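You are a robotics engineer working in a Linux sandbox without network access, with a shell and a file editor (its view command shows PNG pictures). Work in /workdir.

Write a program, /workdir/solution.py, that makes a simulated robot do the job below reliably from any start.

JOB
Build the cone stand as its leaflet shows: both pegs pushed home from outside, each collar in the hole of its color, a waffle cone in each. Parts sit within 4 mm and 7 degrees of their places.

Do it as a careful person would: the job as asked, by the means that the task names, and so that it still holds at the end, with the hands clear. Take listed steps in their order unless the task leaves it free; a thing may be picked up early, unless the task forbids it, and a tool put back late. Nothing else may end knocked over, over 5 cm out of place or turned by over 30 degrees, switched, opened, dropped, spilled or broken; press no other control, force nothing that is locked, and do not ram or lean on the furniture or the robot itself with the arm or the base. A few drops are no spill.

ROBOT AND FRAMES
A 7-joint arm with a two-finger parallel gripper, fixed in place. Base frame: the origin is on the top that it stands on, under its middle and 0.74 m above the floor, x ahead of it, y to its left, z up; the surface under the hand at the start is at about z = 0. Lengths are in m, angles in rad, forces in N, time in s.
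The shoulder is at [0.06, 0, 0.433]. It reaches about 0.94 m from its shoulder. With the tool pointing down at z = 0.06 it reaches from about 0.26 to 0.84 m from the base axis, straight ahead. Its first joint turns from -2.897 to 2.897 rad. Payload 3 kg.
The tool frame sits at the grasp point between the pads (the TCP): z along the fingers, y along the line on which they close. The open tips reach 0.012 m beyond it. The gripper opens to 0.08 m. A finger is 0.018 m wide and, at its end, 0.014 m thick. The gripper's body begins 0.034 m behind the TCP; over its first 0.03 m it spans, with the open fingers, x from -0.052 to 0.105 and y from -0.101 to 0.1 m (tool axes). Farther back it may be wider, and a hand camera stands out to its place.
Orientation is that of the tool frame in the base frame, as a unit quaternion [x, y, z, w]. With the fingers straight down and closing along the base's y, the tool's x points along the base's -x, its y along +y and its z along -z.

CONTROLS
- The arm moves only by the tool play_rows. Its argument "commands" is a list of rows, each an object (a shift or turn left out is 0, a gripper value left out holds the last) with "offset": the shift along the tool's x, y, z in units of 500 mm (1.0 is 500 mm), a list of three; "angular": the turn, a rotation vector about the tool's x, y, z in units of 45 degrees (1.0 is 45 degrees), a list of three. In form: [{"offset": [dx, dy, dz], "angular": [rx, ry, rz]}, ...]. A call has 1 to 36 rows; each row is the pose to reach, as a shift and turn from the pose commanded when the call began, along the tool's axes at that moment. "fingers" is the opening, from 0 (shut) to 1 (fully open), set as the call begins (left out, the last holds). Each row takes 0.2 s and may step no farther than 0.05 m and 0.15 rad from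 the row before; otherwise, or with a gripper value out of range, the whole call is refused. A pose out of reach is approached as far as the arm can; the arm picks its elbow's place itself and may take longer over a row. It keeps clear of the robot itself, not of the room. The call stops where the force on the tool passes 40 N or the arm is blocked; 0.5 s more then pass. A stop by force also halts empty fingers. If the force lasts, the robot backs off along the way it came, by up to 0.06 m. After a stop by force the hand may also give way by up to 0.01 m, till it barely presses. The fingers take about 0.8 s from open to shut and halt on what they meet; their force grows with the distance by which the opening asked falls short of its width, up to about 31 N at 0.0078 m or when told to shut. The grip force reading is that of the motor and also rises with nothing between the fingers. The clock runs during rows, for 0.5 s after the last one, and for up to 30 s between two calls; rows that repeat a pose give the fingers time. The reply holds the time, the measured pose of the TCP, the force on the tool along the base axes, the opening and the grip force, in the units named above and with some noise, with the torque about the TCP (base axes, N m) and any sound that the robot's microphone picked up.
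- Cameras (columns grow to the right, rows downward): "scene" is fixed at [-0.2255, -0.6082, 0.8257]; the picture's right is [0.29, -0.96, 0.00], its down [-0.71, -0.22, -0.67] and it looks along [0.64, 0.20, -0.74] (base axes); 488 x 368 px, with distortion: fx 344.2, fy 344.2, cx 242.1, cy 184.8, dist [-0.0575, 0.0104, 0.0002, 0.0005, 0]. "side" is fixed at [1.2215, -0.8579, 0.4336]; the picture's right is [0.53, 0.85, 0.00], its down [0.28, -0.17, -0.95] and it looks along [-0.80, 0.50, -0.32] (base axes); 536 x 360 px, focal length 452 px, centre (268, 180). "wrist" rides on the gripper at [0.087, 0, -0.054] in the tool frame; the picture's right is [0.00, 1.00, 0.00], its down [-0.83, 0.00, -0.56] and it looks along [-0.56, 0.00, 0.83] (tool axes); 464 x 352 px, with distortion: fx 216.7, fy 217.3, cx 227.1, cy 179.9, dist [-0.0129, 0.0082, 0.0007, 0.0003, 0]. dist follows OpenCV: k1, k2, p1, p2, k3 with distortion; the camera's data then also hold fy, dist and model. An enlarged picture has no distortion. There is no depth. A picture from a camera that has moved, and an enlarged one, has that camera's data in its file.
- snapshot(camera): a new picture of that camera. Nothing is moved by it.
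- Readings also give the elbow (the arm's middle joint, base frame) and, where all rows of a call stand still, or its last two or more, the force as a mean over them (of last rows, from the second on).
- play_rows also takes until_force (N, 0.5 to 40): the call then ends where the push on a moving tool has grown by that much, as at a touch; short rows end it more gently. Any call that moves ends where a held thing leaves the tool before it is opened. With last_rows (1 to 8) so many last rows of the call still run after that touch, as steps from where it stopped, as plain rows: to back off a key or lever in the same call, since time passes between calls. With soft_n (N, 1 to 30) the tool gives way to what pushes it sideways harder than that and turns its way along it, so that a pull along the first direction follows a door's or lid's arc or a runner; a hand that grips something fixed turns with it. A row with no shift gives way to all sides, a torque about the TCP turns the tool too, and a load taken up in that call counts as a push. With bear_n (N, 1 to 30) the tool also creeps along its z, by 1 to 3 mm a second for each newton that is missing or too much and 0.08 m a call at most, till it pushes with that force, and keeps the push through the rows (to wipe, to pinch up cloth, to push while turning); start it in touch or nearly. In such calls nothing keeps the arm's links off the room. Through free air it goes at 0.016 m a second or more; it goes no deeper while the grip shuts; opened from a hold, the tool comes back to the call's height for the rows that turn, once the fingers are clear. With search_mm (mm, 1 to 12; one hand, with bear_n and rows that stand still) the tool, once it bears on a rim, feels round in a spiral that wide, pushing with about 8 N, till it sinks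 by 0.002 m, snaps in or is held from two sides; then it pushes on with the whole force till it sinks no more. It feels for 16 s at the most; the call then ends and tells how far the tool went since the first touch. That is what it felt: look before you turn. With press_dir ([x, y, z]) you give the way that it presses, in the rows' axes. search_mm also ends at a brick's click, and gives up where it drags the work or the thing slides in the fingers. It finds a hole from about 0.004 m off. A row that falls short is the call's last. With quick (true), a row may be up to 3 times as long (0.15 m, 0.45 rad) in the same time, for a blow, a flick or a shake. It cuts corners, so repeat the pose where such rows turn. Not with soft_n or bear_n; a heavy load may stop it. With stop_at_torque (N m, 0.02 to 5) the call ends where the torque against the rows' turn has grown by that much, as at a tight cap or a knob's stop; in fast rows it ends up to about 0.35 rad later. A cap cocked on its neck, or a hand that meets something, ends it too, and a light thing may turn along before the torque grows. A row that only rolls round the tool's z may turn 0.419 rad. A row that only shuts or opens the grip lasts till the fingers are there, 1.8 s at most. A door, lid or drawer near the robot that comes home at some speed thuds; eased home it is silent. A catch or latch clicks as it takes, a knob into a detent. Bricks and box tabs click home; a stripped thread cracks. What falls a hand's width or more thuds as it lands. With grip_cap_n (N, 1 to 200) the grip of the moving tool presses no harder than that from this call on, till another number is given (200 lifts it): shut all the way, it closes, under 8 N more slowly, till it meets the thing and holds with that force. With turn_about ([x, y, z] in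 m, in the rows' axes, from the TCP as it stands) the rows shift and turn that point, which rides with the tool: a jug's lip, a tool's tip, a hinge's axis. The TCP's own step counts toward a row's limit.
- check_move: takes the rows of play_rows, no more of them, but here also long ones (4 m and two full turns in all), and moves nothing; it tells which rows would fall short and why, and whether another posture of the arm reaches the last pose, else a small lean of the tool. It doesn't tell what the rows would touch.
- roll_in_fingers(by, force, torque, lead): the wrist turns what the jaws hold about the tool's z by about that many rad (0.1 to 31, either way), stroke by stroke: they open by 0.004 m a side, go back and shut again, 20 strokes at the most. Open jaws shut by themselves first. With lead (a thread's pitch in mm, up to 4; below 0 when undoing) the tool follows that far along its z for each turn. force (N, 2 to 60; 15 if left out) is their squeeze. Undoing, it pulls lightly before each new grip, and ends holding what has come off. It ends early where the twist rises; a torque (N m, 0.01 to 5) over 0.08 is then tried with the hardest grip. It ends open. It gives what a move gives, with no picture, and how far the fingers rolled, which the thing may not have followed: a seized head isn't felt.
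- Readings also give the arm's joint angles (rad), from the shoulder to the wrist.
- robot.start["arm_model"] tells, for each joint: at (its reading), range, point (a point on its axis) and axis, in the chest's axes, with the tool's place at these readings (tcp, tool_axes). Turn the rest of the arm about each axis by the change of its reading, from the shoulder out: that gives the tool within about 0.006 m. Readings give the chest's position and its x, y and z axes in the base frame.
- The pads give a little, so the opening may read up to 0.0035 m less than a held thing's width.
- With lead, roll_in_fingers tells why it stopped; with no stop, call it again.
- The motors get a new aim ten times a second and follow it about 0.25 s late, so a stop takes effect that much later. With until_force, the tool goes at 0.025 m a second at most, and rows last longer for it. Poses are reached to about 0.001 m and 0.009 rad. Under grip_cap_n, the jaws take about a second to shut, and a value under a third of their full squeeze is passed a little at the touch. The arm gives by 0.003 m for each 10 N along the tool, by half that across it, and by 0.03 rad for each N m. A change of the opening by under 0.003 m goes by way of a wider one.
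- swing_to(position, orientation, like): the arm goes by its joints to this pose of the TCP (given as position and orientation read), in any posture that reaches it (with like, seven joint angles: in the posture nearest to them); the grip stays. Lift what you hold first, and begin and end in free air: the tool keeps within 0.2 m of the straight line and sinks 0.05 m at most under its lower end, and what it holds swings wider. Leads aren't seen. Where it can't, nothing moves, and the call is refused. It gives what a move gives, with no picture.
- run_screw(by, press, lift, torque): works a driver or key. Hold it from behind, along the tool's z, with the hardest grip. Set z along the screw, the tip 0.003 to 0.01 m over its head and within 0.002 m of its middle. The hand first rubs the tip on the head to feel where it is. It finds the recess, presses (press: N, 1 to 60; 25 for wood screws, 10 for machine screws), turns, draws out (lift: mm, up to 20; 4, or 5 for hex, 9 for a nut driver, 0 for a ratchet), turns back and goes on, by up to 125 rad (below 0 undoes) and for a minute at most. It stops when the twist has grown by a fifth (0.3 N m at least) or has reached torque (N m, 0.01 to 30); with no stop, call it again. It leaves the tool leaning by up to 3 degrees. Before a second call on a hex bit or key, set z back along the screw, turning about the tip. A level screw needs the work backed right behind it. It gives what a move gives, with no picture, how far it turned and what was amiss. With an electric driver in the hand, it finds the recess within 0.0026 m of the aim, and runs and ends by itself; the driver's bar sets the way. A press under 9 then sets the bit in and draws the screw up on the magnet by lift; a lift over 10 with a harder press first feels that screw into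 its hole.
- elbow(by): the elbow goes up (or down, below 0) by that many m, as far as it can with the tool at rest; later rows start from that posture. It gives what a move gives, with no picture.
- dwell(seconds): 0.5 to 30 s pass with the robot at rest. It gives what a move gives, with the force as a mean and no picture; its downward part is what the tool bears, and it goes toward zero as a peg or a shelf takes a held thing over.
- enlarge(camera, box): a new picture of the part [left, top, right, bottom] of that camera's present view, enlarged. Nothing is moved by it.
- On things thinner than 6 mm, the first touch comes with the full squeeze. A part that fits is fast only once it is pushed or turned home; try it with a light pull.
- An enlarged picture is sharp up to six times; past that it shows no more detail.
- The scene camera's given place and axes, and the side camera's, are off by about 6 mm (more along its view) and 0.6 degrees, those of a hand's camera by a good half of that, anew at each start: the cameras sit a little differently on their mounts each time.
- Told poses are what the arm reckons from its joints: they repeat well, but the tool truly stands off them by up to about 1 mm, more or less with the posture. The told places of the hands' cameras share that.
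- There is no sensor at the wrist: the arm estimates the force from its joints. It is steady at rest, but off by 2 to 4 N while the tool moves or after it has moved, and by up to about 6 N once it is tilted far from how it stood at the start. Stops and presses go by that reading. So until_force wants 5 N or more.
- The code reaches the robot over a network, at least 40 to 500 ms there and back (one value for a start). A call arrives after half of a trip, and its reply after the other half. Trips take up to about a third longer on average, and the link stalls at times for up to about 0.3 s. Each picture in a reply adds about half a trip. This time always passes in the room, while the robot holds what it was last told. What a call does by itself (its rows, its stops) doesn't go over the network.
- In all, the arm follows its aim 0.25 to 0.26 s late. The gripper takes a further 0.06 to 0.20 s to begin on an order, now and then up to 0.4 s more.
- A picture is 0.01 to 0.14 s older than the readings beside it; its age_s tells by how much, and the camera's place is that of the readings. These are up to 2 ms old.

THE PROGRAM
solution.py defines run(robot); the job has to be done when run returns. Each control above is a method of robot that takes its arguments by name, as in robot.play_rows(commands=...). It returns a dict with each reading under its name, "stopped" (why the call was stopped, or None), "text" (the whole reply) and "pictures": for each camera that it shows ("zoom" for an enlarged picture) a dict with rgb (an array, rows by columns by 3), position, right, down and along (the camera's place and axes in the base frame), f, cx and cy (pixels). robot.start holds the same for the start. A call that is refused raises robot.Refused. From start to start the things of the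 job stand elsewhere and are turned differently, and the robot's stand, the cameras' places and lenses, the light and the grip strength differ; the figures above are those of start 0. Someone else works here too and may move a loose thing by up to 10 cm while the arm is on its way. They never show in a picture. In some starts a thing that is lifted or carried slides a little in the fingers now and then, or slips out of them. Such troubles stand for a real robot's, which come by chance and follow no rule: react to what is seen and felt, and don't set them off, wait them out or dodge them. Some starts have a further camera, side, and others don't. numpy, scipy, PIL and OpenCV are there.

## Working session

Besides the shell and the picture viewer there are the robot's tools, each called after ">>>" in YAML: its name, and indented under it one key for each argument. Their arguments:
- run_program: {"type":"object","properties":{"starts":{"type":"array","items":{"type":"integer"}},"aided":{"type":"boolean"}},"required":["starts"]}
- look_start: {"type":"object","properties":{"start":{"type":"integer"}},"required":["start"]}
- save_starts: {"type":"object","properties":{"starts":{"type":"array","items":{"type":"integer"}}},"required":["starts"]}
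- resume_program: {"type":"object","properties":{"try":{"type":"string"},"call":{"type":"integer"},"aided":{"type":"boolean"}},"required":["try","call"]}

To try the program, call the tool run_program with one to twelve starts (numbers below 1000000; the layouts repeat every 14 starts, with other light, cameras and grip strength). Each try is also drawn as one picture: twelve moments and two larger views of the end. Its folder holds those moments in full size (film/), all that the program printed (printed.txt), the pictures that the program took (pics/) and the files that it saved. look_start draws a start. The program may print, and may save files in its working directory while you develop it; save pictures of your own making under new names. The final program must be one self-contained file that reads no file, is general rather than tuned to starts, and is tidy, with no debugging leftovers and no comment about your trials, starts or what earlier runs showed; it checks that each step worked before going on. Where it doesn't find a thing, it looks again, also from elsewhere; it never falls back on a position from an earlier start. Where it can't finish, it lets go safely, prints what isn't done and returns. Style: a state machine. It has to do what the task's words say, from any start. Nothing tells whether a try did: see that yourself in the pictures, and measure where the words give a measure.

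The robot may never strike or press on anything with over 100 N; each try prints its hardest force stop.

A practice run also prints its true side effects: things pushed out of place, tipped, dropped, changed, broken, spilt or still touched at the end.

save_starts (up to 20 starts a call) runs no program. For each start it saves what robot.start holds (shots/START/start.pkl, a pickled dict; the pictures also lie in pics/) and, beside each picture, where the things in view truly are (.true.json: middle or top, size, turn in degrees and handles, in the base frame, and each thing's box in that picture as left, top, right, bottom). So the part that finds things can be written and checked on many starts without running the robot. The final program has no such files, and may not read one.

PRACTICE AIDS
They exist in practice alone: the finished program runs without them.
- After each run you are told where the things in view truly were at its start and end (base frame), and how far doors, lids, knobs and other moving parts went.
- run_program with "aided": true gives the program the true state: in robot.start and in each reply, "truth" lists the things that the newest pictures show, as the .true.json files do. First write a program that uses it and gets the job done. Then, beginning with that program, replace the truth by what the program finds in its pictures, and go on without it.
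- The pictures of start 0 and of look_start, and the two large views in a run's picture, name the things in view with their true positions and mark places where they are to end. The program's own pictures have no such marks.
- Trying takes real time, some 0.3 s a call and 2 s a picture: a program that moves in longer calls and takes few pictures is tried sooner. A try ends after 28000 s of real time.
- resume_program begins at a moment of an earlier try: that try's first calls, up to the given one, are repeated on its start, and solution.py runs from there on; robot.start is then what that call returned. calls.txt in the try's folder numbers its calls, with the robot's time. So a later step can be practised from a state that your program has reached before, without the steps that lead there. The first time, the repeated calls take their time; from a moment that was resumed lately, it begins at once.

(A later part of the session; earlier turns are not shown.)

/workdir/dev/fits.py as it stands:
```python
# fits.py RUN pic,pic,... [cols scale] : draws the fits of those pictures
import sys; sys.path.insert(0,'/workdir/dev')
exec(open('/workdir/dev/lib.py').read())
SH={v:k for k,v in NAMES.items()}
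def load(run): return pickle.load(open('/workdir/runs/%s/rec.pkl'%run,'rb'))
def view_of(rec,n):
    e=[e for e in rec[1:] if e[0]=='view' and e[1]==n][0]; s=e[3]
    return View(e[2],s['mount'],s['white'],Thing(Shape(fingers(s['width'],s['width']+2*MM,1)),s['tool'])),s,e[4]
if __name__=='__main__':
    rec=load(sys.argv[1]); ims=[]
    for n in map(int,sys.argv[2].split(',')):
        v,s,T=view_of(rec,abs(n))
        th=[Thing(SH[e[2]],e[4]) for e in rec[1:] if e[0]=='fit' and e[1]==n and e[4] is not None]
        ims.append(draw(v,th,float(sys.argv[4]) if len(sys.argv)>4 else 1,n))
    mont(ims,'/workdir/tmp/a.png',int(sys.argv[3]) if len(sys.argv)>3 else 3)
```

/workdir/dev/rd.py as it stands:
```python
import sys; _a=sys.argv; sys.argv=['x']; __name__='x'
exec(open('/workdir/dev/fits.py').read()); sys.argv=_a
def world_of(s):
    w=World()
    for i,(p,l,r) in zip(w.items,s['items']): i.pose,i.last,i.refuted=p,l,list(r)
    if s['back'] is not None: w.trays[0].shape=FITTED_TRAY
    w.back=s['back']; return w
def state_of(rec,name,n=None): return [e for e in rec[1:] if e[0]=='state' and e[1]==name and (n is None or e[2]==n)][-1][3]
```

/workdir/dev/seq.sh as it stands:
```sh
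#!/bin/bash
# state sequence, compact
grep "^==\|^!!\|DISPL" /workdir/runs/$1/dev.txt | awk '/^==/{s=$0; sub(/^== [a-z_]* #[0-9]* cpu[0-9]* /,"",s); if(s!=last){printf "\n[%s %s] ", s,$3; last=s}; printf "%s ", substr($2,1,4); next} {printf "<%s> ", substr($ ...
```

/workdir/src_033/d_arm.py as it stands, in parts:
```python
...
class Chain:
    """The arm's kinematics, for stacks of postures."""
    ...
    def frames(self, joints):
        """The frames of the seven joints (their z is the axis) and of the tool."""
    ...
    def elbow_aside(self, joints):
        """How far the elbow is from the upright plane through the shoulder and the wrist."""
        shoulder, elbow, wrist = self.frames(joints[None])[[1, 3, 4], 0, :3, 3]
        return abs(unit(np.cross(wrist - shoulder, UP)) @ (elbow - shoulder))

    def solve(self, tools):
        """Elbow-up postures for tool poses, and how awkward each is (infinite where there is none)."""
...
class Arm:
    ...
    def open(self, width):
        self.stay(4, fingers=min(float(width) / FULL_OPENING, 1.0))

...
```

```bash
cd /workdir && cat > tmp/j2.py <<'EOF'
exec(open('/workdir/dev/rd.py').read())
np.set_printoptions(suppress=True,precision=2,linewidth=200)
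rec=load('033_start51'); ch=Chain(rec[0]); print(rec[0]['chest position'],rec[0]['joint angles'],rec[0]['position'])
n=0
for e in rec[1:]:
    if e[0] in('state','view'):
        s=e[3]; q=s['joints']; f=ch.frames(q[None]); j,c=ch.solve(s['tool'][None])
        print(e[0],e[1],e[2] if e[0]=='state' else '',q,'aside %.3f'%ch.elbow_aside(q),'elbow',f[3,0,:3,3],'wrist',f[4,0,:3,3],'| up',j[0],'%.1f'%c[0]); n+=1
        if n>75: break
EOF
python3 tmp/j2.py | sed -n '1p;22,76p' | cut -c1-200; grep -n "^   #" runs/033_start51/dev.txt | sed -n '1,70p' | cut -c1-150 | sed -n '18,70p'
```

```text
[0.0001, 0.0, 0.433] [-1.382, 0.094, -0.002, 2.33, 0.002, 0.717, -1.384] [0.1555, -0.5053, 0.2979]
state search 35 [-0.11  0.33 -0.47  2.35  0.21  0.5   1.24] aside 0.042 elbow [ 0.23 -0.06  0.71] wrist [ 0.42 -0.23  0.41] | up [-0.62  0.3   0.    2.35 -0.1   0.49  1.45] 0.2
view 14  [-0.44  0.89 -0.03  1.09 -0.02  1.26 -0.43] aside 0.003 elbow [ 0.33 -0.13  0.57] wrist [ 0.67 -0.3   0.49] | up [-0.46  0.89  0.    1.07 -0.05  1.27 -0.43] 0.0
view 15  [-0.55  0.9   0.16  1.1  -0.25  1.13 -1.73] aside 0.014 elbow [ 0.32 -0.15  0.57] wrist [ 0.67 -0.3   0.48] | up [-0.46  0.9   0.    1.1  -0.11  1.12 -1.79] 0.0
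state search 39 [-0.55  0.9   0.16  1.1  -0.25  1.13 -1.73] aside 0.014 elbow [ 0.32 -0.15  0.57] wrist [ 0.67 -0.3   0.48] | up [-0.46  0.9   0.    1.1  -0.11  1.12 -1.79] 0.0
view 16  [-0.94 -0.25 -0.29  2.75 -0.37  0.83 -0.63] aside 0.023 elbow [ 0.04 -0.01  0.76] wrist [ 0.16 -0.28  0.5 ] | up [-1.22 -0.24  0.    2.76 -0.27  0.81 -0.7 ] 0.4
view 17  [-0.72 -0.21 -0.72  2.71 -0.21  0.64 -2.63] aside 0.043 elbow [ 0.02 -0.04  0.76] wrist [ 0.1  -0.31  0.48] | up [-1.4  -0.16  0.    2.71  0.02  0.63 -2.79] 0.3
state search 45 [-0.72 -0.21 -0.72  2.71 -0.21  0.64 -2.63] aside 0.043 elbow [ 0.02 -0.04  0.76] wrist [ 0.1  -0.31  0.48] | up [-1.4  -0.16  0.    2.71  0.02  0.63 -2.79] 0.3
state choose 45 [-0.72 -0.21 -0.72  2.71 -0.21  0.64 -2.63] aside 0.043 elbow [ 0.02 -0.04  0.76] wrist [ 0.1  -0.31  0.48] | up [-1.4  -0.16  0.    2.71  0.02  0.63 -2.79] 0.3
state plan 45 [-0.72 -0.21 -0.72  2.71 -0.21  0.64 -2.63] aside 0.043 elbow [ 0.02 -0.04  0.76] wrist [ 0.1  -0.31  0.48] | up [-1.4  -0.16  0.    2.71  0.02  0.63 -2.79] 0.3
state inspect 45 [-0.72 -0.21 -0.72  2.71 -0.21  0.64 -2.63] aside 0.043 elbow [ 0.02 -0.04  0.76] wrist [ 0.1  -0.31  0.48] | up [-1.4  -0.16  0.    2.71  0.02  0.63 -2.79] 0.3
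view 18  [ 0.07  0.08 -1.26  2.93  0.39  0.21 -0.02] aside 0.025 elbow [ 0.12 -0.07  0.75] wrist [ 0.15 -0.23  0.39] | up [-1.29  0.02  0.    2.94  0.02  0.19  0.24] inf
state pick 48 [ 0.07  0.08 -1.26  2.93  0.39  0.21 -0.02] aside 0.025 elbow [ 0.12 -0.07  0.75] wrist [ 0.15 -0.23  0.39] | up [-1.29  0.02  0.    2.94  0.02  0.19  0.24] inf
view 19  [-0.7   0.47 -0.29  2.68  1.48  0.13 -0.88] aside 0.045 elbow [ 0.21 -0.16  0.68] wrist [ 0.22 -0.26  0.3 ] | up [-1.29  0.41  0.    2.85  0.02 -0.11  0.25] 1.2
view 20  [-0.7   0.47 -0.29  2.68  1.48  0.13 -0.88] aside 0.045 elbow [ 0.21 -0.16  0.68] wrist [ 0.22 -0.26  0.3 ] | up [-1.29  0.4   0.    2.85  0.02 -0.11  0.25] 1.2
state recover 52 [-0.73  0.67 -0.27  2.53  1.8   0.16 -1.18] aside 0.056 elbow [ 0.24 -0.19  0.63] wrist [ 0.23 -0.28  0.25] | up [-1.29  0.61  0.    2.76  0.02 -0.24  0.25] 0.5
state search 54 [ 0.62  0.77 -1.64  2.85  1.22  0.83 -0.55] aside 0.224 elbow [0.28 0.06 0.66] wrist [ 0.19 -0.24  0.43] | up [-1.3  -0.16  0.    2.95 -0.    0.35  0.26] inf
view 21  [ 1.15  0.32 -2.31  2.71 -0.1   0.91 -0.82] aside 0.075 elbow [0.14 0.02 0.75] wrist [ 0.19 -0.28  0.5 ] | up [-1.18 -0.21  0.    2.69 -0.38  0.96 -0.6 ] 0.1
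view 22  [ 0.97  0.25 -2.46  2.71  0.27  0.69 -3.11] aside 0.051 elbow [ 0.11 -0.02  0.76] wrist [ 0.09 -0.31  0.5 ] | up [-1.52 -0.2   0.    2.72  0.02  0.67 -2.93] 0.3
state search 60 [ 0.97  0.25 -2.46  2.71  0.27  0.69 -3.11] aside 0.051 elbow [ 0.11 -0.02  0.76] wrist [ 0.09 -0.31  0.5 ] | up [-1.52 -0.2   0.    2.72  0.02  0.67 -2.93] 0.3
state choose 60 [ 0.97  0.25 -2.46  2.71  0.27  0.69 -3.11] aside 0.051 elbow [ 0.11 -0.02  0.76] wrist [ 0.09 -0.31  0.5 ] | up [-1.52 -0.2   0.    2.72  0.02  0.67 -2.93] 0.3
state plan 60 [ 0.97  0.25 -2.46  2.71  0.27  0.69 -3.11] aside 0.051 elbow [ 0.11 -0.02  0.76] wrist [ 0.09 -0.31  0.5 ] | up [-1.52 -0.2   0.    2.72  0.02  0.67 -2.93] 0.3
state inspect 60 [ 0.97  0.25 -2.46  2.71  0.27  0.69 -3.11] aside 0.051 elbow [ 0.11 -0.02  0.76] wrist [ 0.09 -0.31  0.5 ] | up [-1.52 -0.2   0.    2.72  0.02  0.67 -2.93] 0.3
view 23  [ 0.74 -0.22 -2.47  2.69 -0.46  0.31  0.27] aside 0.043 elbow [-0.   -0.13  0.73] wrist [ 0.01 -0.32  0.38] | up [-1.62  0.16  0.    2.71  0.    0.27 -0.06] 0.1
state pick 64 [ 0.74 -0.22 -2.47  2.69 -0.46  0.31  0.27] aside 0.043 elbow [-0.   -0.13  0.73] wrist [ 0.01 -0.32  0.38] | up [-1.62  0.16  0.    2.71  0.    0.27 -0.06] 0.1
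view 24  [ 0.66 -0.62 -2.52  2.51 -1.29  0.36  0.87] aside 0.108 elbow [-0.1  -0.18  0.65] wrist [-0.03 -0.34  0.3 ] | up [-1.62  0.46  0.    2.64  0.01  0.05 -0.07] 0.0
view 25  [ 0.66 -0.62 -2.52  2.51 -1.29  0.36  0.87] aside 0.108 elbow [-0.1  -0.18  0.65] wrist [-0.03 -0.34  0.3 ] | up [-1.62  0.46  0.    2.64  0.01  0.05 -0.07] 0.0
state lift 69 [ 0.59 -0.88 -2.5   2.38 -1.62  0.48  1.07] aside 0.150 elbow [-0.15 -0.2   0.58] wrist [-0.04 -0.36  0.24] | up [-1.61  0.67  0.    2.55  0.04 -0.09 -0.09] 0.0
state carry 70 [ 0.55 -0.82 -2.46  2.43 -1.55  0.48  1.03] aside 0.150 elbow [-0.15 -0.19  0.6 ] wrist [-0.04 -0.35  0.26] | up [-1.61  0.59  0.    2.59  0.06 -0.05 -0.1 ] 0.0
state align 74 [ 1.94 -0.71 -2.73  2.21 -0.78  0.37 -1.63] aside 0.075 elbow [ 0.19 -0.23  0.62] wrist [ 0.37 -0.32  0.29] | up [-0.68  0.64  0.    2.25  0.03  0.25 -2.21] 0.1
view 26  [ 1.94 -0.71 -2.73  2.21 -0.78  0.37 -1.63] aside 0.075 elbow [ 0.19 -0.23  0.62] wrist [ 0.37 -0.32  0.29] | up [-0.68  0.64  0.    2.26  0.04  0.25 -2.22] 0.1
view 27  [ 1.87 -0.81 -2.68  2.15 -1.01  0.4  -1.46] aside 0.092 elbow [ 0.18 -0.26  0.6 ] wrist [ 0.37 -0.32  0.26] | up [-0.68  0.7   0.    2.24 -0.03  0.19 -2.15] 0.1
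state insert 78 [ 1.85 -0.82 -2.65  2.15 -1.02  0.42 -1.45] aside 0.097 elbow [ 0.17 -0.26  0.59] wrist [ 0.37 -0.33  0.26] | up [-0.68  0.71  0.    2.23 -0.04  0.21 -2.13] 0.1
state release 79 [ 1.77 -0.91 -2.58  2.11 -1.17  0.47 -1.36] aside 0.117 elbow [ 0.16 -0.28  0.57] wrist [ 0.37 -0.33  0.25] | up [-0.68  0.75  0.    2.21 -0.02  0.18 -2.15] 0.1
state check 81 [ 1.62 -0.8  -2.42  2.2  -1.12  0.56 -1.4 ] aside 0.133 elbow [ 0.13 -0.27  0.61] wrist [ 0.37 -0.33  0.3 ] | up [-0.68  0.58  0.    2.29 -0.03  0.25 -2.13] 0.1
view 28  [ 1.61 -0.29 -2.5   2.48 -0.07  0.46 -1.71] aside 0.051 elbow [ 0.12 -0.15  0.72] wrist [ 0.3  -0.3   0.41] | up [-0.84  0.23  0.    2.46  0.31  0.49 -1.98] 0.1
view 29  [ 1.79 -0.4  -2.57  2.26 -0.31  0.71 -2.8 ] aside 0.058 elbow [ 0.14 -0.17  0.7 ] wrist [ 0.37 -0.33  0.42] | up [-0.76  0.33  0.    2.27  0.03  0.68 -3.04] 0.2
state choose 87 [ 1.79 -0.4  -2.57  2.26 -0.31  0.71 -2.8 ] aside 0.058 elbow [ 0.14 -0.17  0.7 ] wrist [ 0.37 -0.33  0.42] | up [-0.76  0.33  0.    2.27  0.03  0.68 -3.04] 0.2
state plan 87 [ 1.79 -0.4  -2.57  2.26 -0.31  0.71 -2.8 ] aside 0.058 elbow [ 0.14 -0.17  0.7 ] wrist [ 0.37 -0.33  0.42] | up [-0.76  0.33  0.    2.27  0.03  0.68 -3.04] 0.2
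state inspect 87 [ 1.79 -0.4  -2.57  2.26 -0.31  0.71 -2.8 ] aside 0.058 elbow [ 0.14 -0.17  0.7 ] wrist [ 0.37 -0.33  0.42] | up [-0.76  0.33  0.    2.27  0.03  0.68 -3.04] 0.2
state recover 88 [ 0.99 -0.02 -2.46  2.92 -1.16  0.07 -0.1 ] aside 0.003 elbow [ 0.07 -0.09  0.75] wrist [ 0.09 -0.24  0.39] | up [-1.46  0.01  0.    2.92 -1.13  0.06 -0.12] 2.5
state recover 90 [ 0.98 -0.02 -2.45  2.92 -1.17  0.07 -0.1 ] aside 0.003 elbow [ 0.07 -0.09  0.75] wrist [ 0.09 -0.24  0.39] | up [-1.46  0.01  0.    2.92 -1.13  0.06 -0.12] 2.5
state recover 92 [ 0.98 -0.02 -2.45  2.92 -1.17  0.07 -0.1 ] aside 0.003 elbow [ 0.07 -0.09  0.75] wrist [ 0.08 -0.24  0.39] | up [-1.46  0.01  0.    2.92 -1.13  0.06 -0.12] 2.5
state recover 94 [ 0.97 -0.02 -2.44  2.92 -1.17  0.07 -0.1 ] aside 0.003 elbow [ 0.07 -0.09  0.75] wrist [ 0.09 -0.24  0.39] | up [-1.46  0.01  0.    2.92 -1.13  0.06 -0.12] 2.5
state recover 96 [ 0.97 -0.02 -2.44  2.92 -1.17  0.07 -0.1 ] aside 0.003 elbow [ 0.07 -0.09  0.75] wrist [ 0.09 -0.24  0.39] | up [-1.46  0.01  0.    2.92 -1.14  0.06 -0.12] 2.5
state recover 98 [ 0.96 -0.02 -2.43  2.92 -1.17  0.07 -0.1 ] aside 0.004 elbow [ 0.07 -0.09  0.75] wrist [ 0.09 -0.24  0.39] | up [-1.46  0.01  0.    2.92 -1.14  0.06 -0.12] 2.5
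state recover 100 [ 0.96 -0.02 -2.43  2.92 -1.18  0.07 -0.1 ] aside 0.004 elbow [ 0.07 -0.09  0.75] wrist [ 0.09 -0.24  0.39] | up [-1.46  0.01  0.    2.92 -1.14  0.06 -0.12] 2.5
state recover 102 [ 0.95 -0.02 -2.42  2.92 -1.18  0.07 -0.09] aside 0.004 elbow [ 0.07 -0.09  0.75] wrist [ 0.09 -0.24  0.39] | up [-1.46  0.01  0.    2.92 -1.14  0.06 -0.12] 2.5
state recover 104 [ 0.95 -0.02 -2.42  2.92 -1.18  0.07 -0.09] aside 0.004 elbow [ 0.07 -0.09  0.75] wrist [ 0.09 -0.25  0.39] | up [-1.46  0.01  0.    2.92 -1.14  0.06 -0.12] 2.5
state recover 106 [ 0.94 -0.02 -2.41  2.92 -1.18  0.07 -0.09] aside 0.004 elbow [ 0.06 -0.09  0.75] wrist [ 0.09 -0.25  0.39] | up [-1.46  0.01  0.    2.92 -1.14  0.06 -0.12] 2.4
state recover 108 [ 0.94 -0.02 -2.41  2.92 -1.18  0.07 -0.09] aside 0.004 elbow [ 0.06 -0.09  0.75] wrist [ 0.09 -0.25  0.39] | up [-1.46  0.01  0.    2.92 -1.14  0.06 -0.12] 2.4
state recover 110 [ 0.94 -0.02 -2.41  2.92 -1.18  0.07 -0.09] aside 0.004 elbow [ 0.06 -0.09  0.75] wrist [ 0.08 -0.25  0.39] | up [-1.46  0.01  0.    2.92 -1.14  0.06 -0.12] 2.4
state recover 112 [ 0.93 -0.02 -2.41  2.92 -1.18  0.07 -0.09] aside 0.004 elbow [ 0.06 -0.09  0.75] wrist [ 0.08 -0.25  0.39] | up [-1.46  0.01  0.    2.92 -1.14  0.06 -0.12] 2.4
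state recover 114 [ 0.93 -0.02 -2.41  2.92 -1.18  0.07 -0.09] aside 0.004 elbow [ 0.06 -0.09  0.75] wrist [ 0.08 -0.25  0.39] | up [-1.46  0.01  0.    2.92 -1.14  0.06 -0.12] 2.4
state recover 116 [ 0.93 -0.02 -2.41  2.92 -1.18  0.07 -0.09] aside 0.004 elbow [ 0.06 -0.09  0.75] wrist [ 0.08 -0.25  0.39] | up [-1.46  0.01  0.    2.92 -1.14  0.06 -0.12] 2.4
state recover 118 [ 0.93 -0.02 -2.4   2.92 -1.18  0.07 -0.09] aside 0.005 elbow [ 0.06 -0.09  0.75] wrist [ 0.08 -0.25  0.39] | up [-1.46  0.01  0.    2.92 -1.14  0.06 -0.12] 2.4
43:   #28 t78 16 finge=1.00 [ 449.  -346.   205.6] F [ 4.4 -0.2  0.2] w80.1 q357 -0.4 0.3 0.5 -1.8  
45:   #30 t82 16 finge=1.00 [ 445.1 -305.8  205.3] F [ 2.1 -2.2 -0.7] w80.1 q357 -0.7 0.4 0.4 -0.3  
46:   #31 t83 elbow by=0.30 [ 445.1 -305.9  205.4] F [ 3.1 -0.3 -2.2] w80.1 q357 -0.5 0.3 0.4 -0.2  out of reach, approached as far as the arm can: ro
48:   #33 t87 14 finge=1.00 [ 478.3 -297.6  205.1] F [ 3.  -0.1 -1.5] w80.1 q357 -0.7 0.4 0.5 1.1  
49:   #34 t88 elbow by=0.30 [ 478.4 -297.7  205.5] F [ 2.7 -0.2 -2.3] w80.1 q357 -0.5 0.2 0.5 1.2  out of reach, approached as far as the arm can: row
53:   #36 t94 20 finge=1.00 [ 731.4 -337.   279.8] F [ 2.5  0.  -0.7] w80.1 q357 -0.0 -0.0 1.3 -0.4  
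55:   #38 t98 14 finge=1.00 [ 748.6 -356.9  279.1] F [ 0.8 -0.8 -1.6] w80.1 q357 0.2 -0.3 1.1 -1.7  
68:   #40 t107 19 finge=1.00 [ 157.  -336.5  281.6] F [ 1.9 -0.4 -0.5] w80.1 q357 -0.3 -0.4 0.8 -0.6  
69:   #41 t108 2  [ 157.3 -335.2  279.8] F [ 1.8 -0.8  1. ] w80.1 q357 -0.3 -0.4 0.8 -0.6  
71:   #43 t112 17 finge=1.00 [ 128.6 -386.8  273.8] F [ 1.7  0.6 -1. ] w80.1 q357 -0.7 -0.2 0.6 -2.6  
72:   #44 t113 elbow by=0.30 [ 128.5 -386.8  273.8] F [ 1.5  0.6 -0.6] w80.1 q357 -0.7 -0.2 0.6 -2.6  out of reach, approached as far as the arm can: 
88:   #46 t132 27 finge=0.21 [ 148.3 -313.   177.4] F [ 1.2 -1.2 -1.1] w17.2 q357 -1.3 0.7 0.3 -0.2  
89:   #47 t133 elbow by=0.30 [ 148.3 -313.1  177.4] F [ 2.9 -0.7 -0.2] w17.2 q357 -1.3 0.4 0.2 -0.0  out of reach, approached as far as the arm can: r
100:   #49 t139 19 until=10 [ 147.4 -314.4   93.2] F [ 3.1 -0.4 -0.2] w17.2 q357 -0.3 1.5 0.1 -0.9  
112:   #52 t144 14 until=10 [ 146.9 -315.4   44.1] F [ 3.1 -0.1  3.9] w17.2 q357 -0.3 1.8 0.2 -1.2 STOP stopped in row 13: the force on the tool chang
115:   #53 t145 4  [ 146.8 -315.4   44.2] F [3.2 0.2 2.4] w17.2 q357 -0.3 1.8 0.2 -1.2  
116:   #54 t149 11  [ 147.  -315.5  219.7] F [ 1.6 -0.8 -1.8] w17.2 q357 -1.6 1.2 0.8 -0.6  
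118:   #55 t155 19 finge=1.00 [ 148.3 -334.   288.1] F [ 1.   0.9 -0.8] w80.1 q357 -1.8 0.4 1.0 -1.2  
119:   #56 t156 elbow by=0.30 [ 148.1 -334.2  288.1] F [ 2.2 -0.2  0.3] w80.1 q357 -2.3 -0.1 0.9 -0.8  out of reach, approached as far as the arm can:
122:   #58 t161 19 finge=1.00 [  79.1 -386.9  285. ] F [2.5 0.6 0.2] w80.1 q357 -2.5 0.3 0.7 -3.1  
123:   #59 t162 elbow by=0.30 [  79.1 -386.8  284.9] F [2.3 0.7 0.6] w80.1 q357 -2.5 0.3 0.7 -3.1  out of reach, approached as far as the arm can: row
133:   #61 t182 28 finge=0.21 [  38.3 -402.2  178.1] F [ 2.4 -0.7 -1.1] w17.2 q357 -2.5 -0.5 0.3 0.3  
134:   #62 t182 elbow by=0.30 [  38.3 -402.3  178.2] F [ 3.2 -0.7 -1.6] w17.2 q357 -2.5 -0.5 0.3 0.3  out of reach, approached as far as the arm can: 
135:   #63 t184 2  [  38.5 -401.3  177.1] F [ 3.4 -2.3  0.2] w17.2 q357 -2.5 -0.5 0.3 0.3  
146:   #65 t190 19 until=10 [  38.8 -400.2   93.1] F [ 1.9 -0.9 -2. ] w17.2 q357 -2.5 -1.3 0.4 0.9  
158:   #68 t195 14 until=10 [  37.4 -400.3   33.5] F [ 3.4 -1.3  0.5] w17.2 q357 -2.5 -1.6 0.5 1.1  
159:   #69 t197 6 finge=0.00 grip_=200 [  37.5 -400.3   33.5] F [ 2.8 -0.6  0.2] w2.3 q357 -2.5 -1.6 0.5 1.1  
161:   #70 t199 6 until=10 [  37.5 -400.3   55.5] F [ 2.3  0.  -2.2] w2.3 q357 -2.5 -1.6 0.5 1.0  
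163:   #71 t205 23  [  37.5 -400.8   88.1] F [ 0.3 -0.2 -2. ] w2.3 q357 -2.3 -1.5 0.6 -1.5  
164:   #72 t210 22  [ 459.  -321.2   78.5] F [ 0.8  0.5 -1.3] w2.3 q357 -2.0 -1.6 1.1 -1.3  
165:   #73 t212 elbow by=0.30 [ 459.1 -320.7   79.4] F [ 2.2  1.1 -2.4] w2.3 q357 -2.7 -0.8 0.4 -1.6  out of reach, approached as far as the arm can: 
166:   #74 t213 2  [ 459.2 -324.9   78.4] F [ 1.1  0.9 -1.9] w2.3 q357 -2.7 -0.8 0.4 -1.6  
172:   #76 t216 6 until=7 [ 458.9 -324.    54.7] F [ 2.9 -0.8 -1.4] w2.3 q357 -2.7 -1.0 0.4 -1.5  
177:   #78 t217 2 until=7 [ 459.3 -324.    54.3] F [ 1.8 -0.2 -2.1] w2.3 q357 -2.7 -1.0 0.4 -1.4  
179:   #79 t219 5 until=8 [ 460.  -323.5   39.8] F [ 1.9 -0.1  3.1] w2.3 q357 -2.6 -1.2 0.5 -1.4  
181:   #80 t221 4 finge=0.21 [ 460.1 -323.6   39.8] F [ 2.9  0.1 -0.8] w16.4 q357 -2.6 -1.2 0.5 -1.4  
182:   #81 t223 8  [ 459.7 -323.4   97.5] F [ 2.7 -1.1 -1.7] w16.4 q357 -2.4 -1.1 0.6 -1.4  
184:   #82 t228 17 finge=1.00 [ 380.3 -347.   201.1] F [ 3.4 -1.7 -1.7] w79.6 q357 -2.1 -0.6 0.5 -1.3  
185:   #83 t229 elbow by=0.30 [ 380.4 -347.2  200.9] F [ 2.7  0.8 -1.2] w79.6 q357 -2.5 -0.1 0.5 -1.7  out of reach, approached as far as the arm can:
188:   #85 t233 16 finge=1.00 [ 429.1 -348.   200.7] F [ 1.2 -2.1 -0.4] w79.6 q357 -2.3 -0.6 0.8 -2.6  
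189:   #86 t234 elbow by=0.30 [ 429.2 -348.   200.7] F [ 2.9 -0.4  0.2] w79.6 q357 -2.6 -0.3 0.7 -2.8  out of reach, approached as far as the arm can:
197:   #88 t242 32 finge=0.21 [ 160.7 -309.2  187.6] F [ 2.3  0.3 -1.4] w16.4 q357 -2.5 -1.2 0.1 -0.1 STOP stopped in row 22: the arm was blocked (arm
200:   #89 t243 4  [ 160.9 -309.3  187.6] F [ 2.7 -0.3 -1.3] w16.4 q357 -2.5 -1.2 0.1 -0.1  stops so far: 1
201:   #90 t244 5  [ 160.9 -309.3  187.6] F [ 2.5 -0.7 -1.6] w16.4 q357 -2.5 -1.2 0.1 -0.1 STOP stopped in row 2: the arm was blocked (arm near the ro
204:   #91 t246 4  [ 160.9 -309.3  187.6] F [ 2.7 -0.4 -1.2] w16.4 q357 -2.5 -1.2 0.1 -0.1  stops so far: 2
205:   #92 t247 5  [ 160.9 -309.3  187.6] F [ 1.6  2.1 -1.8] w16.4 q357 -2.4 -1.2 0.1 -0.1 STOP stopped in row 2: the arm was blocked (arm near the ro
208:   #93 t248 4  [ 160.9 -309.3  187.6] F [ 1.9  1.7 -1.1] w16.4 q357 -2.4 -1.2 0.1 -0.1  stops so far: 3
209:   #94 t250 5  [ 160.8 -309.3  187.6] F [ 4.   0.9 -0.9] w16.4 q357 -2.4 -1.2 0.1 -0.1 STOP stopped in row 2: the arm was blocked (arm near the ro
212:   #95 t251 4  [ 160.9 -309.3  187.5] F [ 4.   1.1 -1.3] w16.4 q357 -2.4 -1.2 0.1 -0.1  stops so far: 4
213:   #96 t252 5  [ 160.8 -309.3  187.5] F [ 1.9  0.3 -1.6] w16.4 q357 -2.4 -1.2 0.1 -0.1 STOP stopped in row 2: the arm was blocked (arm near the ro
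216:   #97 t254 4  [ 160.9 -309.3  187.5] F [ 1.6  0.  -1.9] w16.4 q357 -2.4 -1.2 0.1 -0.1  stops so far: 5
217:   #98 t255 5  [ 160.8 -309.3  187.5] F [ 1.6 -0.2 -2.3] w16.4 q357 -2.4 -1.2 0.1 -0.1 STOP stopped in row 2: the arm was blocked (arm near the ro
220:   #99 t256 4  [ 160.9 -309.3  187.5] F [ 1.5 -0.4 -1.8] w16.4 q357 -2.4 -1.2 0.1 -0.1  stops so far: 6
```

```bash
cd /workdir && dev/seq.sh 033_start46 | tail -8 | cut -c1-400; n=$(grep -n "== plan.*cone in the pink collar" runs/033_start46/dev.txt | tail -1 | cut -d: -f1); sed -n "$n,\$p" runs/033_start46/dev.txt | cut -c1-210 | head -130; grep -n "STOP" runs/033_start46/dev.txt | grep -v "changed by as much" | cut -c1-260
```

```text
[black collar #276] plan insp pick lift carr alig inse rele chec choo 
[blue collar #299] plan insp pick lift carr alig inse rele chec choo 
[cone in the purple collar #320] plan 
[cone in the purple collar (interim) #320] insp pick lift carr alig inse rele chec choo plan 
[cone in the purple collar #343] insp pick lift carr alig inse rele chec choo 
[cone in the pink collar #366] plan 
[cone in the pink collar (interim) #366] insp pick lift carr alig inse rele chec choo plan 
[cone in the pink collar #383] insp pick lift carr alig inse rele chec choo plan insp pick lift carr alig set_ fini 
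== plan #403 cpu213 cone in the pink collar
   plan cone  w49 [ 377.5 -291.1  166.7] tilt 29 cam -112 [ 382.1 -308.6  165.1] tilt 15 cam 161
== inspect #403 cpu213 cone in the pink collar
   #404 t1037 14 finge=0.79 [ 378.8 -290.6  226.8] F [0.4 0.5 0. ] w63.9 q357 -0.2 -1.3 0.4 -0.8  stops so far: 1, the hardest at 40 N
   pic 129 #405 f234
     foot None sup 0.62 col 0.92 seen 0.16 d [0. 0. 0.] 0.0 ERR [ 0.8  0.3 -0.4] yaw 0.3 tilt 0.2/0
== pick #405 cpu213 cone in the pink collar
   pic 130 #406 f234
     foot None sup 0.62 col 0.92 seen 0.16 d [0. 0. 0.] 0.0 ERR [ 0.8  0.3 -0.4] yaw 0.3 tilt 0.2/0
   pic 131 #407 f482
     cone True  d [0.3 0.  0.5] 0.5 ERR [-0.2 -0.2  0.8] yaw -21.6 tilt 14.6/165
   #408 t1042 14 until=10 [ 378.5 -291.8  167.8] F [ 0.3  0.5 -0.4] w63.9 q357 -0.2 -1.5 0.4 -0.5  stops so far: 1, the hardest at 40 N
   #409 t1044 6 finge=0.00 grip_=6 [ 378.4 -291.8  167.7] F [ 0.1  0.6 -0.7] w50.2 q357 -0.2 -1.5 0.4 -0.5  stops so far: 1, the hardest at 40 N
== lift #409 cpu214 cone in the pink collar
   #410 t1049 20 until=10 [ 378.  -292.   257.9] F [ 0.4  0.7 -0.4] w50.2 q357 -0.2 -1.2 0.5 -0.9  stops so far: 1, the hardest at 40 N
== carry #410 cpu214 cone in the pink collar
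   #411 t1053 18  [ 383.3 -308.7  290. ] F [-0.5  0.3  0.3] w50.2 q357 -0.2 -0.1 1.0 -0.3  stops so far: 1, the hardest at 40 N
== align #411 cpu214 cone in the pink collar
     TRUTH waffle cone [ 381. -309.  226.] yaw 33.0 tilt 178
   pic 132 #412 f236
     in hand True sup 0.80 col 0.36 seen 0.88 d [-0.3  0.2 -0. ] [ 0.1 -2.7  0.1] ERR [1.5 0.5 0.9] yaw -21.4 tilt 2.7/178
     rack True sup 0.70 col 0.76 seen 0.17 d [ 0.1  0.4 -0.3] 0.4 ERR [ 0.7  0.9 -0.4] yaw -0.1 tilt 0.1/0
     pink True  d [ 1.4 -0.9  0. ] 0.6 ERR [ 1.1 -0.2  0.6] yaw -3.3 tilt 17.0/16
== set_aside #412 cpu215 cone in the pink collar
== finish #412 cpu215 cone in the pink collar
   #413 t1061 32 until=6 [ 383.5 -308.6  170.3] F [-1.3  0.2 -0.6] w49.6 q357 -0.1 -0.1 0.7 -0.3 STOP stopped in row 27: the force on the tool changed by as much as was asked; the commanded pose now lies on the
   #414 t1062 4 finge=0.80 [ 383.5 -308.6  170.3] F [-1.3  0.   0.4] w63.9 q357 -0.1 -0.1 0.7 -0.3  stops so far: 1, the hardest at 40 N
   #415 t1065 10  [ 382.6 -308.9  340.2] F [-1.5 -0.8  0.2] w63.9 q357 -0.1 -0.1 1.1 -0.3  stops so far: 1, the hardest at 40 N
END left dish 0.8 mm 1.6 deg
END right dish 1.2 mm 0.4 deg
END left upright 1.4 mm 0.6 deg
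END right upright 0.8 mm 0.5 deg
END rack 1.2 mm 0.4 deg
END left peg 1.5 mm 0.7 deg
END right peg 0.2 mm 1.2 deg
END purple collar 1.3 mm 0.5 deg
END pink collar 7.1 mm 17.1 deg
END black collar 1.4 mm 0.3 deg
END blue collar 1.5 mm 0.5 deg
END cone in the purple collar 1.4 mm 0.4 deg
137:   #64 t185 2 bear_=10 searc=4 [ 402.7 -299.8   37.7] F [-2.  -0.9  0.9] w2.5 q357 -2.6 -1.0 0.4 1.3 STOP stopped in row 2: the force on the tool passed its limit at 40 N (the readings are from after the stop); the commanded pose is now the measured one th
248:   #103 t311 2 bear_=10 searc=4 [ 521.5 -272.9   39.3] F [ 0.1 -1.2  1.1] w2.5 q357 -0.1 0.3 0.3 0.6 STOP stopped in row 2: it sank and bears again, or is held from two sides; the commanded pose is now the measured one the tool went since the first touch: 
```

```bash
cd /workdir && python3 dev/fits.py 033_start48 6,7,8,9 2 1.3; grep -v "^   #" runs/033_start52/dev.txt | sed -n 30,62p | cut -c1-150
```

```text
   pic 13 #34 f253
     found ctray [ 704.8 -337.2   17.3] sup 0.81 col 0.64 seen 0.57 
     missing ['ptray']
== search #34 cpu32 
   pic 14 #37 f267
   pic 15 #40 f265
     found ptray [  94.6 -347.2   17.6] sup 0.63 col 0.42 seen 0.69 
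     found ctray [ 704.8 -337.2   17.3] sup 0.81 col 0.64 seen 0.57 
     missing []
== search #40 cpu38 
== calibrate #40 cpu38 
   pic 16 #42 f222
   pic 17 #45 f223
   pic 18 #49 f221
   pic 19 #51 f222
   mount [ 1.9 -1.5  3.1] [-2.   3.8 -0.8] drift [ 1.2 -0.3  0.1] seat [ 86.7   0.1 -53.7] sup 0.92 col 0.90 seen 0.64 ERR [ 0.7 -0.3  0.4] yaw 0.7 ti
== search #51 cpu39 
   pic 20 #54 f274
   pic 21 #58 f272
     ctray True sup 0.58 col 0.61 seen 0.56 d [-0.5 -8.6 -0.3] 0.1 
     found purple [ 655.9 -300.    19.7] sup 0.91 col 0.84 seen 0.56 ERR [ 0.7 -0.7  0.6] yaw -1.0 tilt 0.0/0
     found pink [ 656.6 -468.2   19.6] sup 0.76 col 0.73 seen 0.55 ERR [ 1.5 -0.9  0.5] yaw 5.7 tilt 0.0/0
     found black [ 655.9 -216.3   19.7] sup 0.89 col 0.56 seen 0.54 ERR [ 0.7 -0.9  0.6] yaw -0.4 tilt 0.0/0
     found blue [ 656.2 -384.    19.6] sup 0.81 col 0.80 seen 0.54 ERR [ 1.  -0.7  0.5] yaw 0.3 tilt 0.0/0
     found cone [ 750.6 -467.5   70.6] sup 0.76 col 0.78 seen 0.84 ERR [ 1.4 -0.2  0.5] yaw 1.8 tilt 180.0/0
     found cone [ 750.2 -299.6   70.6] sup 0.86 col 0.85 seen 0.56 ERR [ 1.1 -0.2  0.5] yaw 4.8 tilt 180.0/0
     found cone [ 749.9 -216.3   70.7] sup 0.77 col 0.77 seen 0.72 ERR [ 0.7 -1.   0.7] yaw -7.3 tilt 179.9/0
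     found cone [ 750.2 -384.    70.6] sup 0.81 col 0.85 seen 0.86 ERR [ 1.  -0.7  0.5] yaw 2.1 tilt 180.0/0
     missing []
== search #58 cpu44 
   pic 22 #61 f260
   pic 23 #64 f273
     ftray False sup 0.63 col 0.42 seen 0.69 d [0. 0. 0.] 0.0 
```

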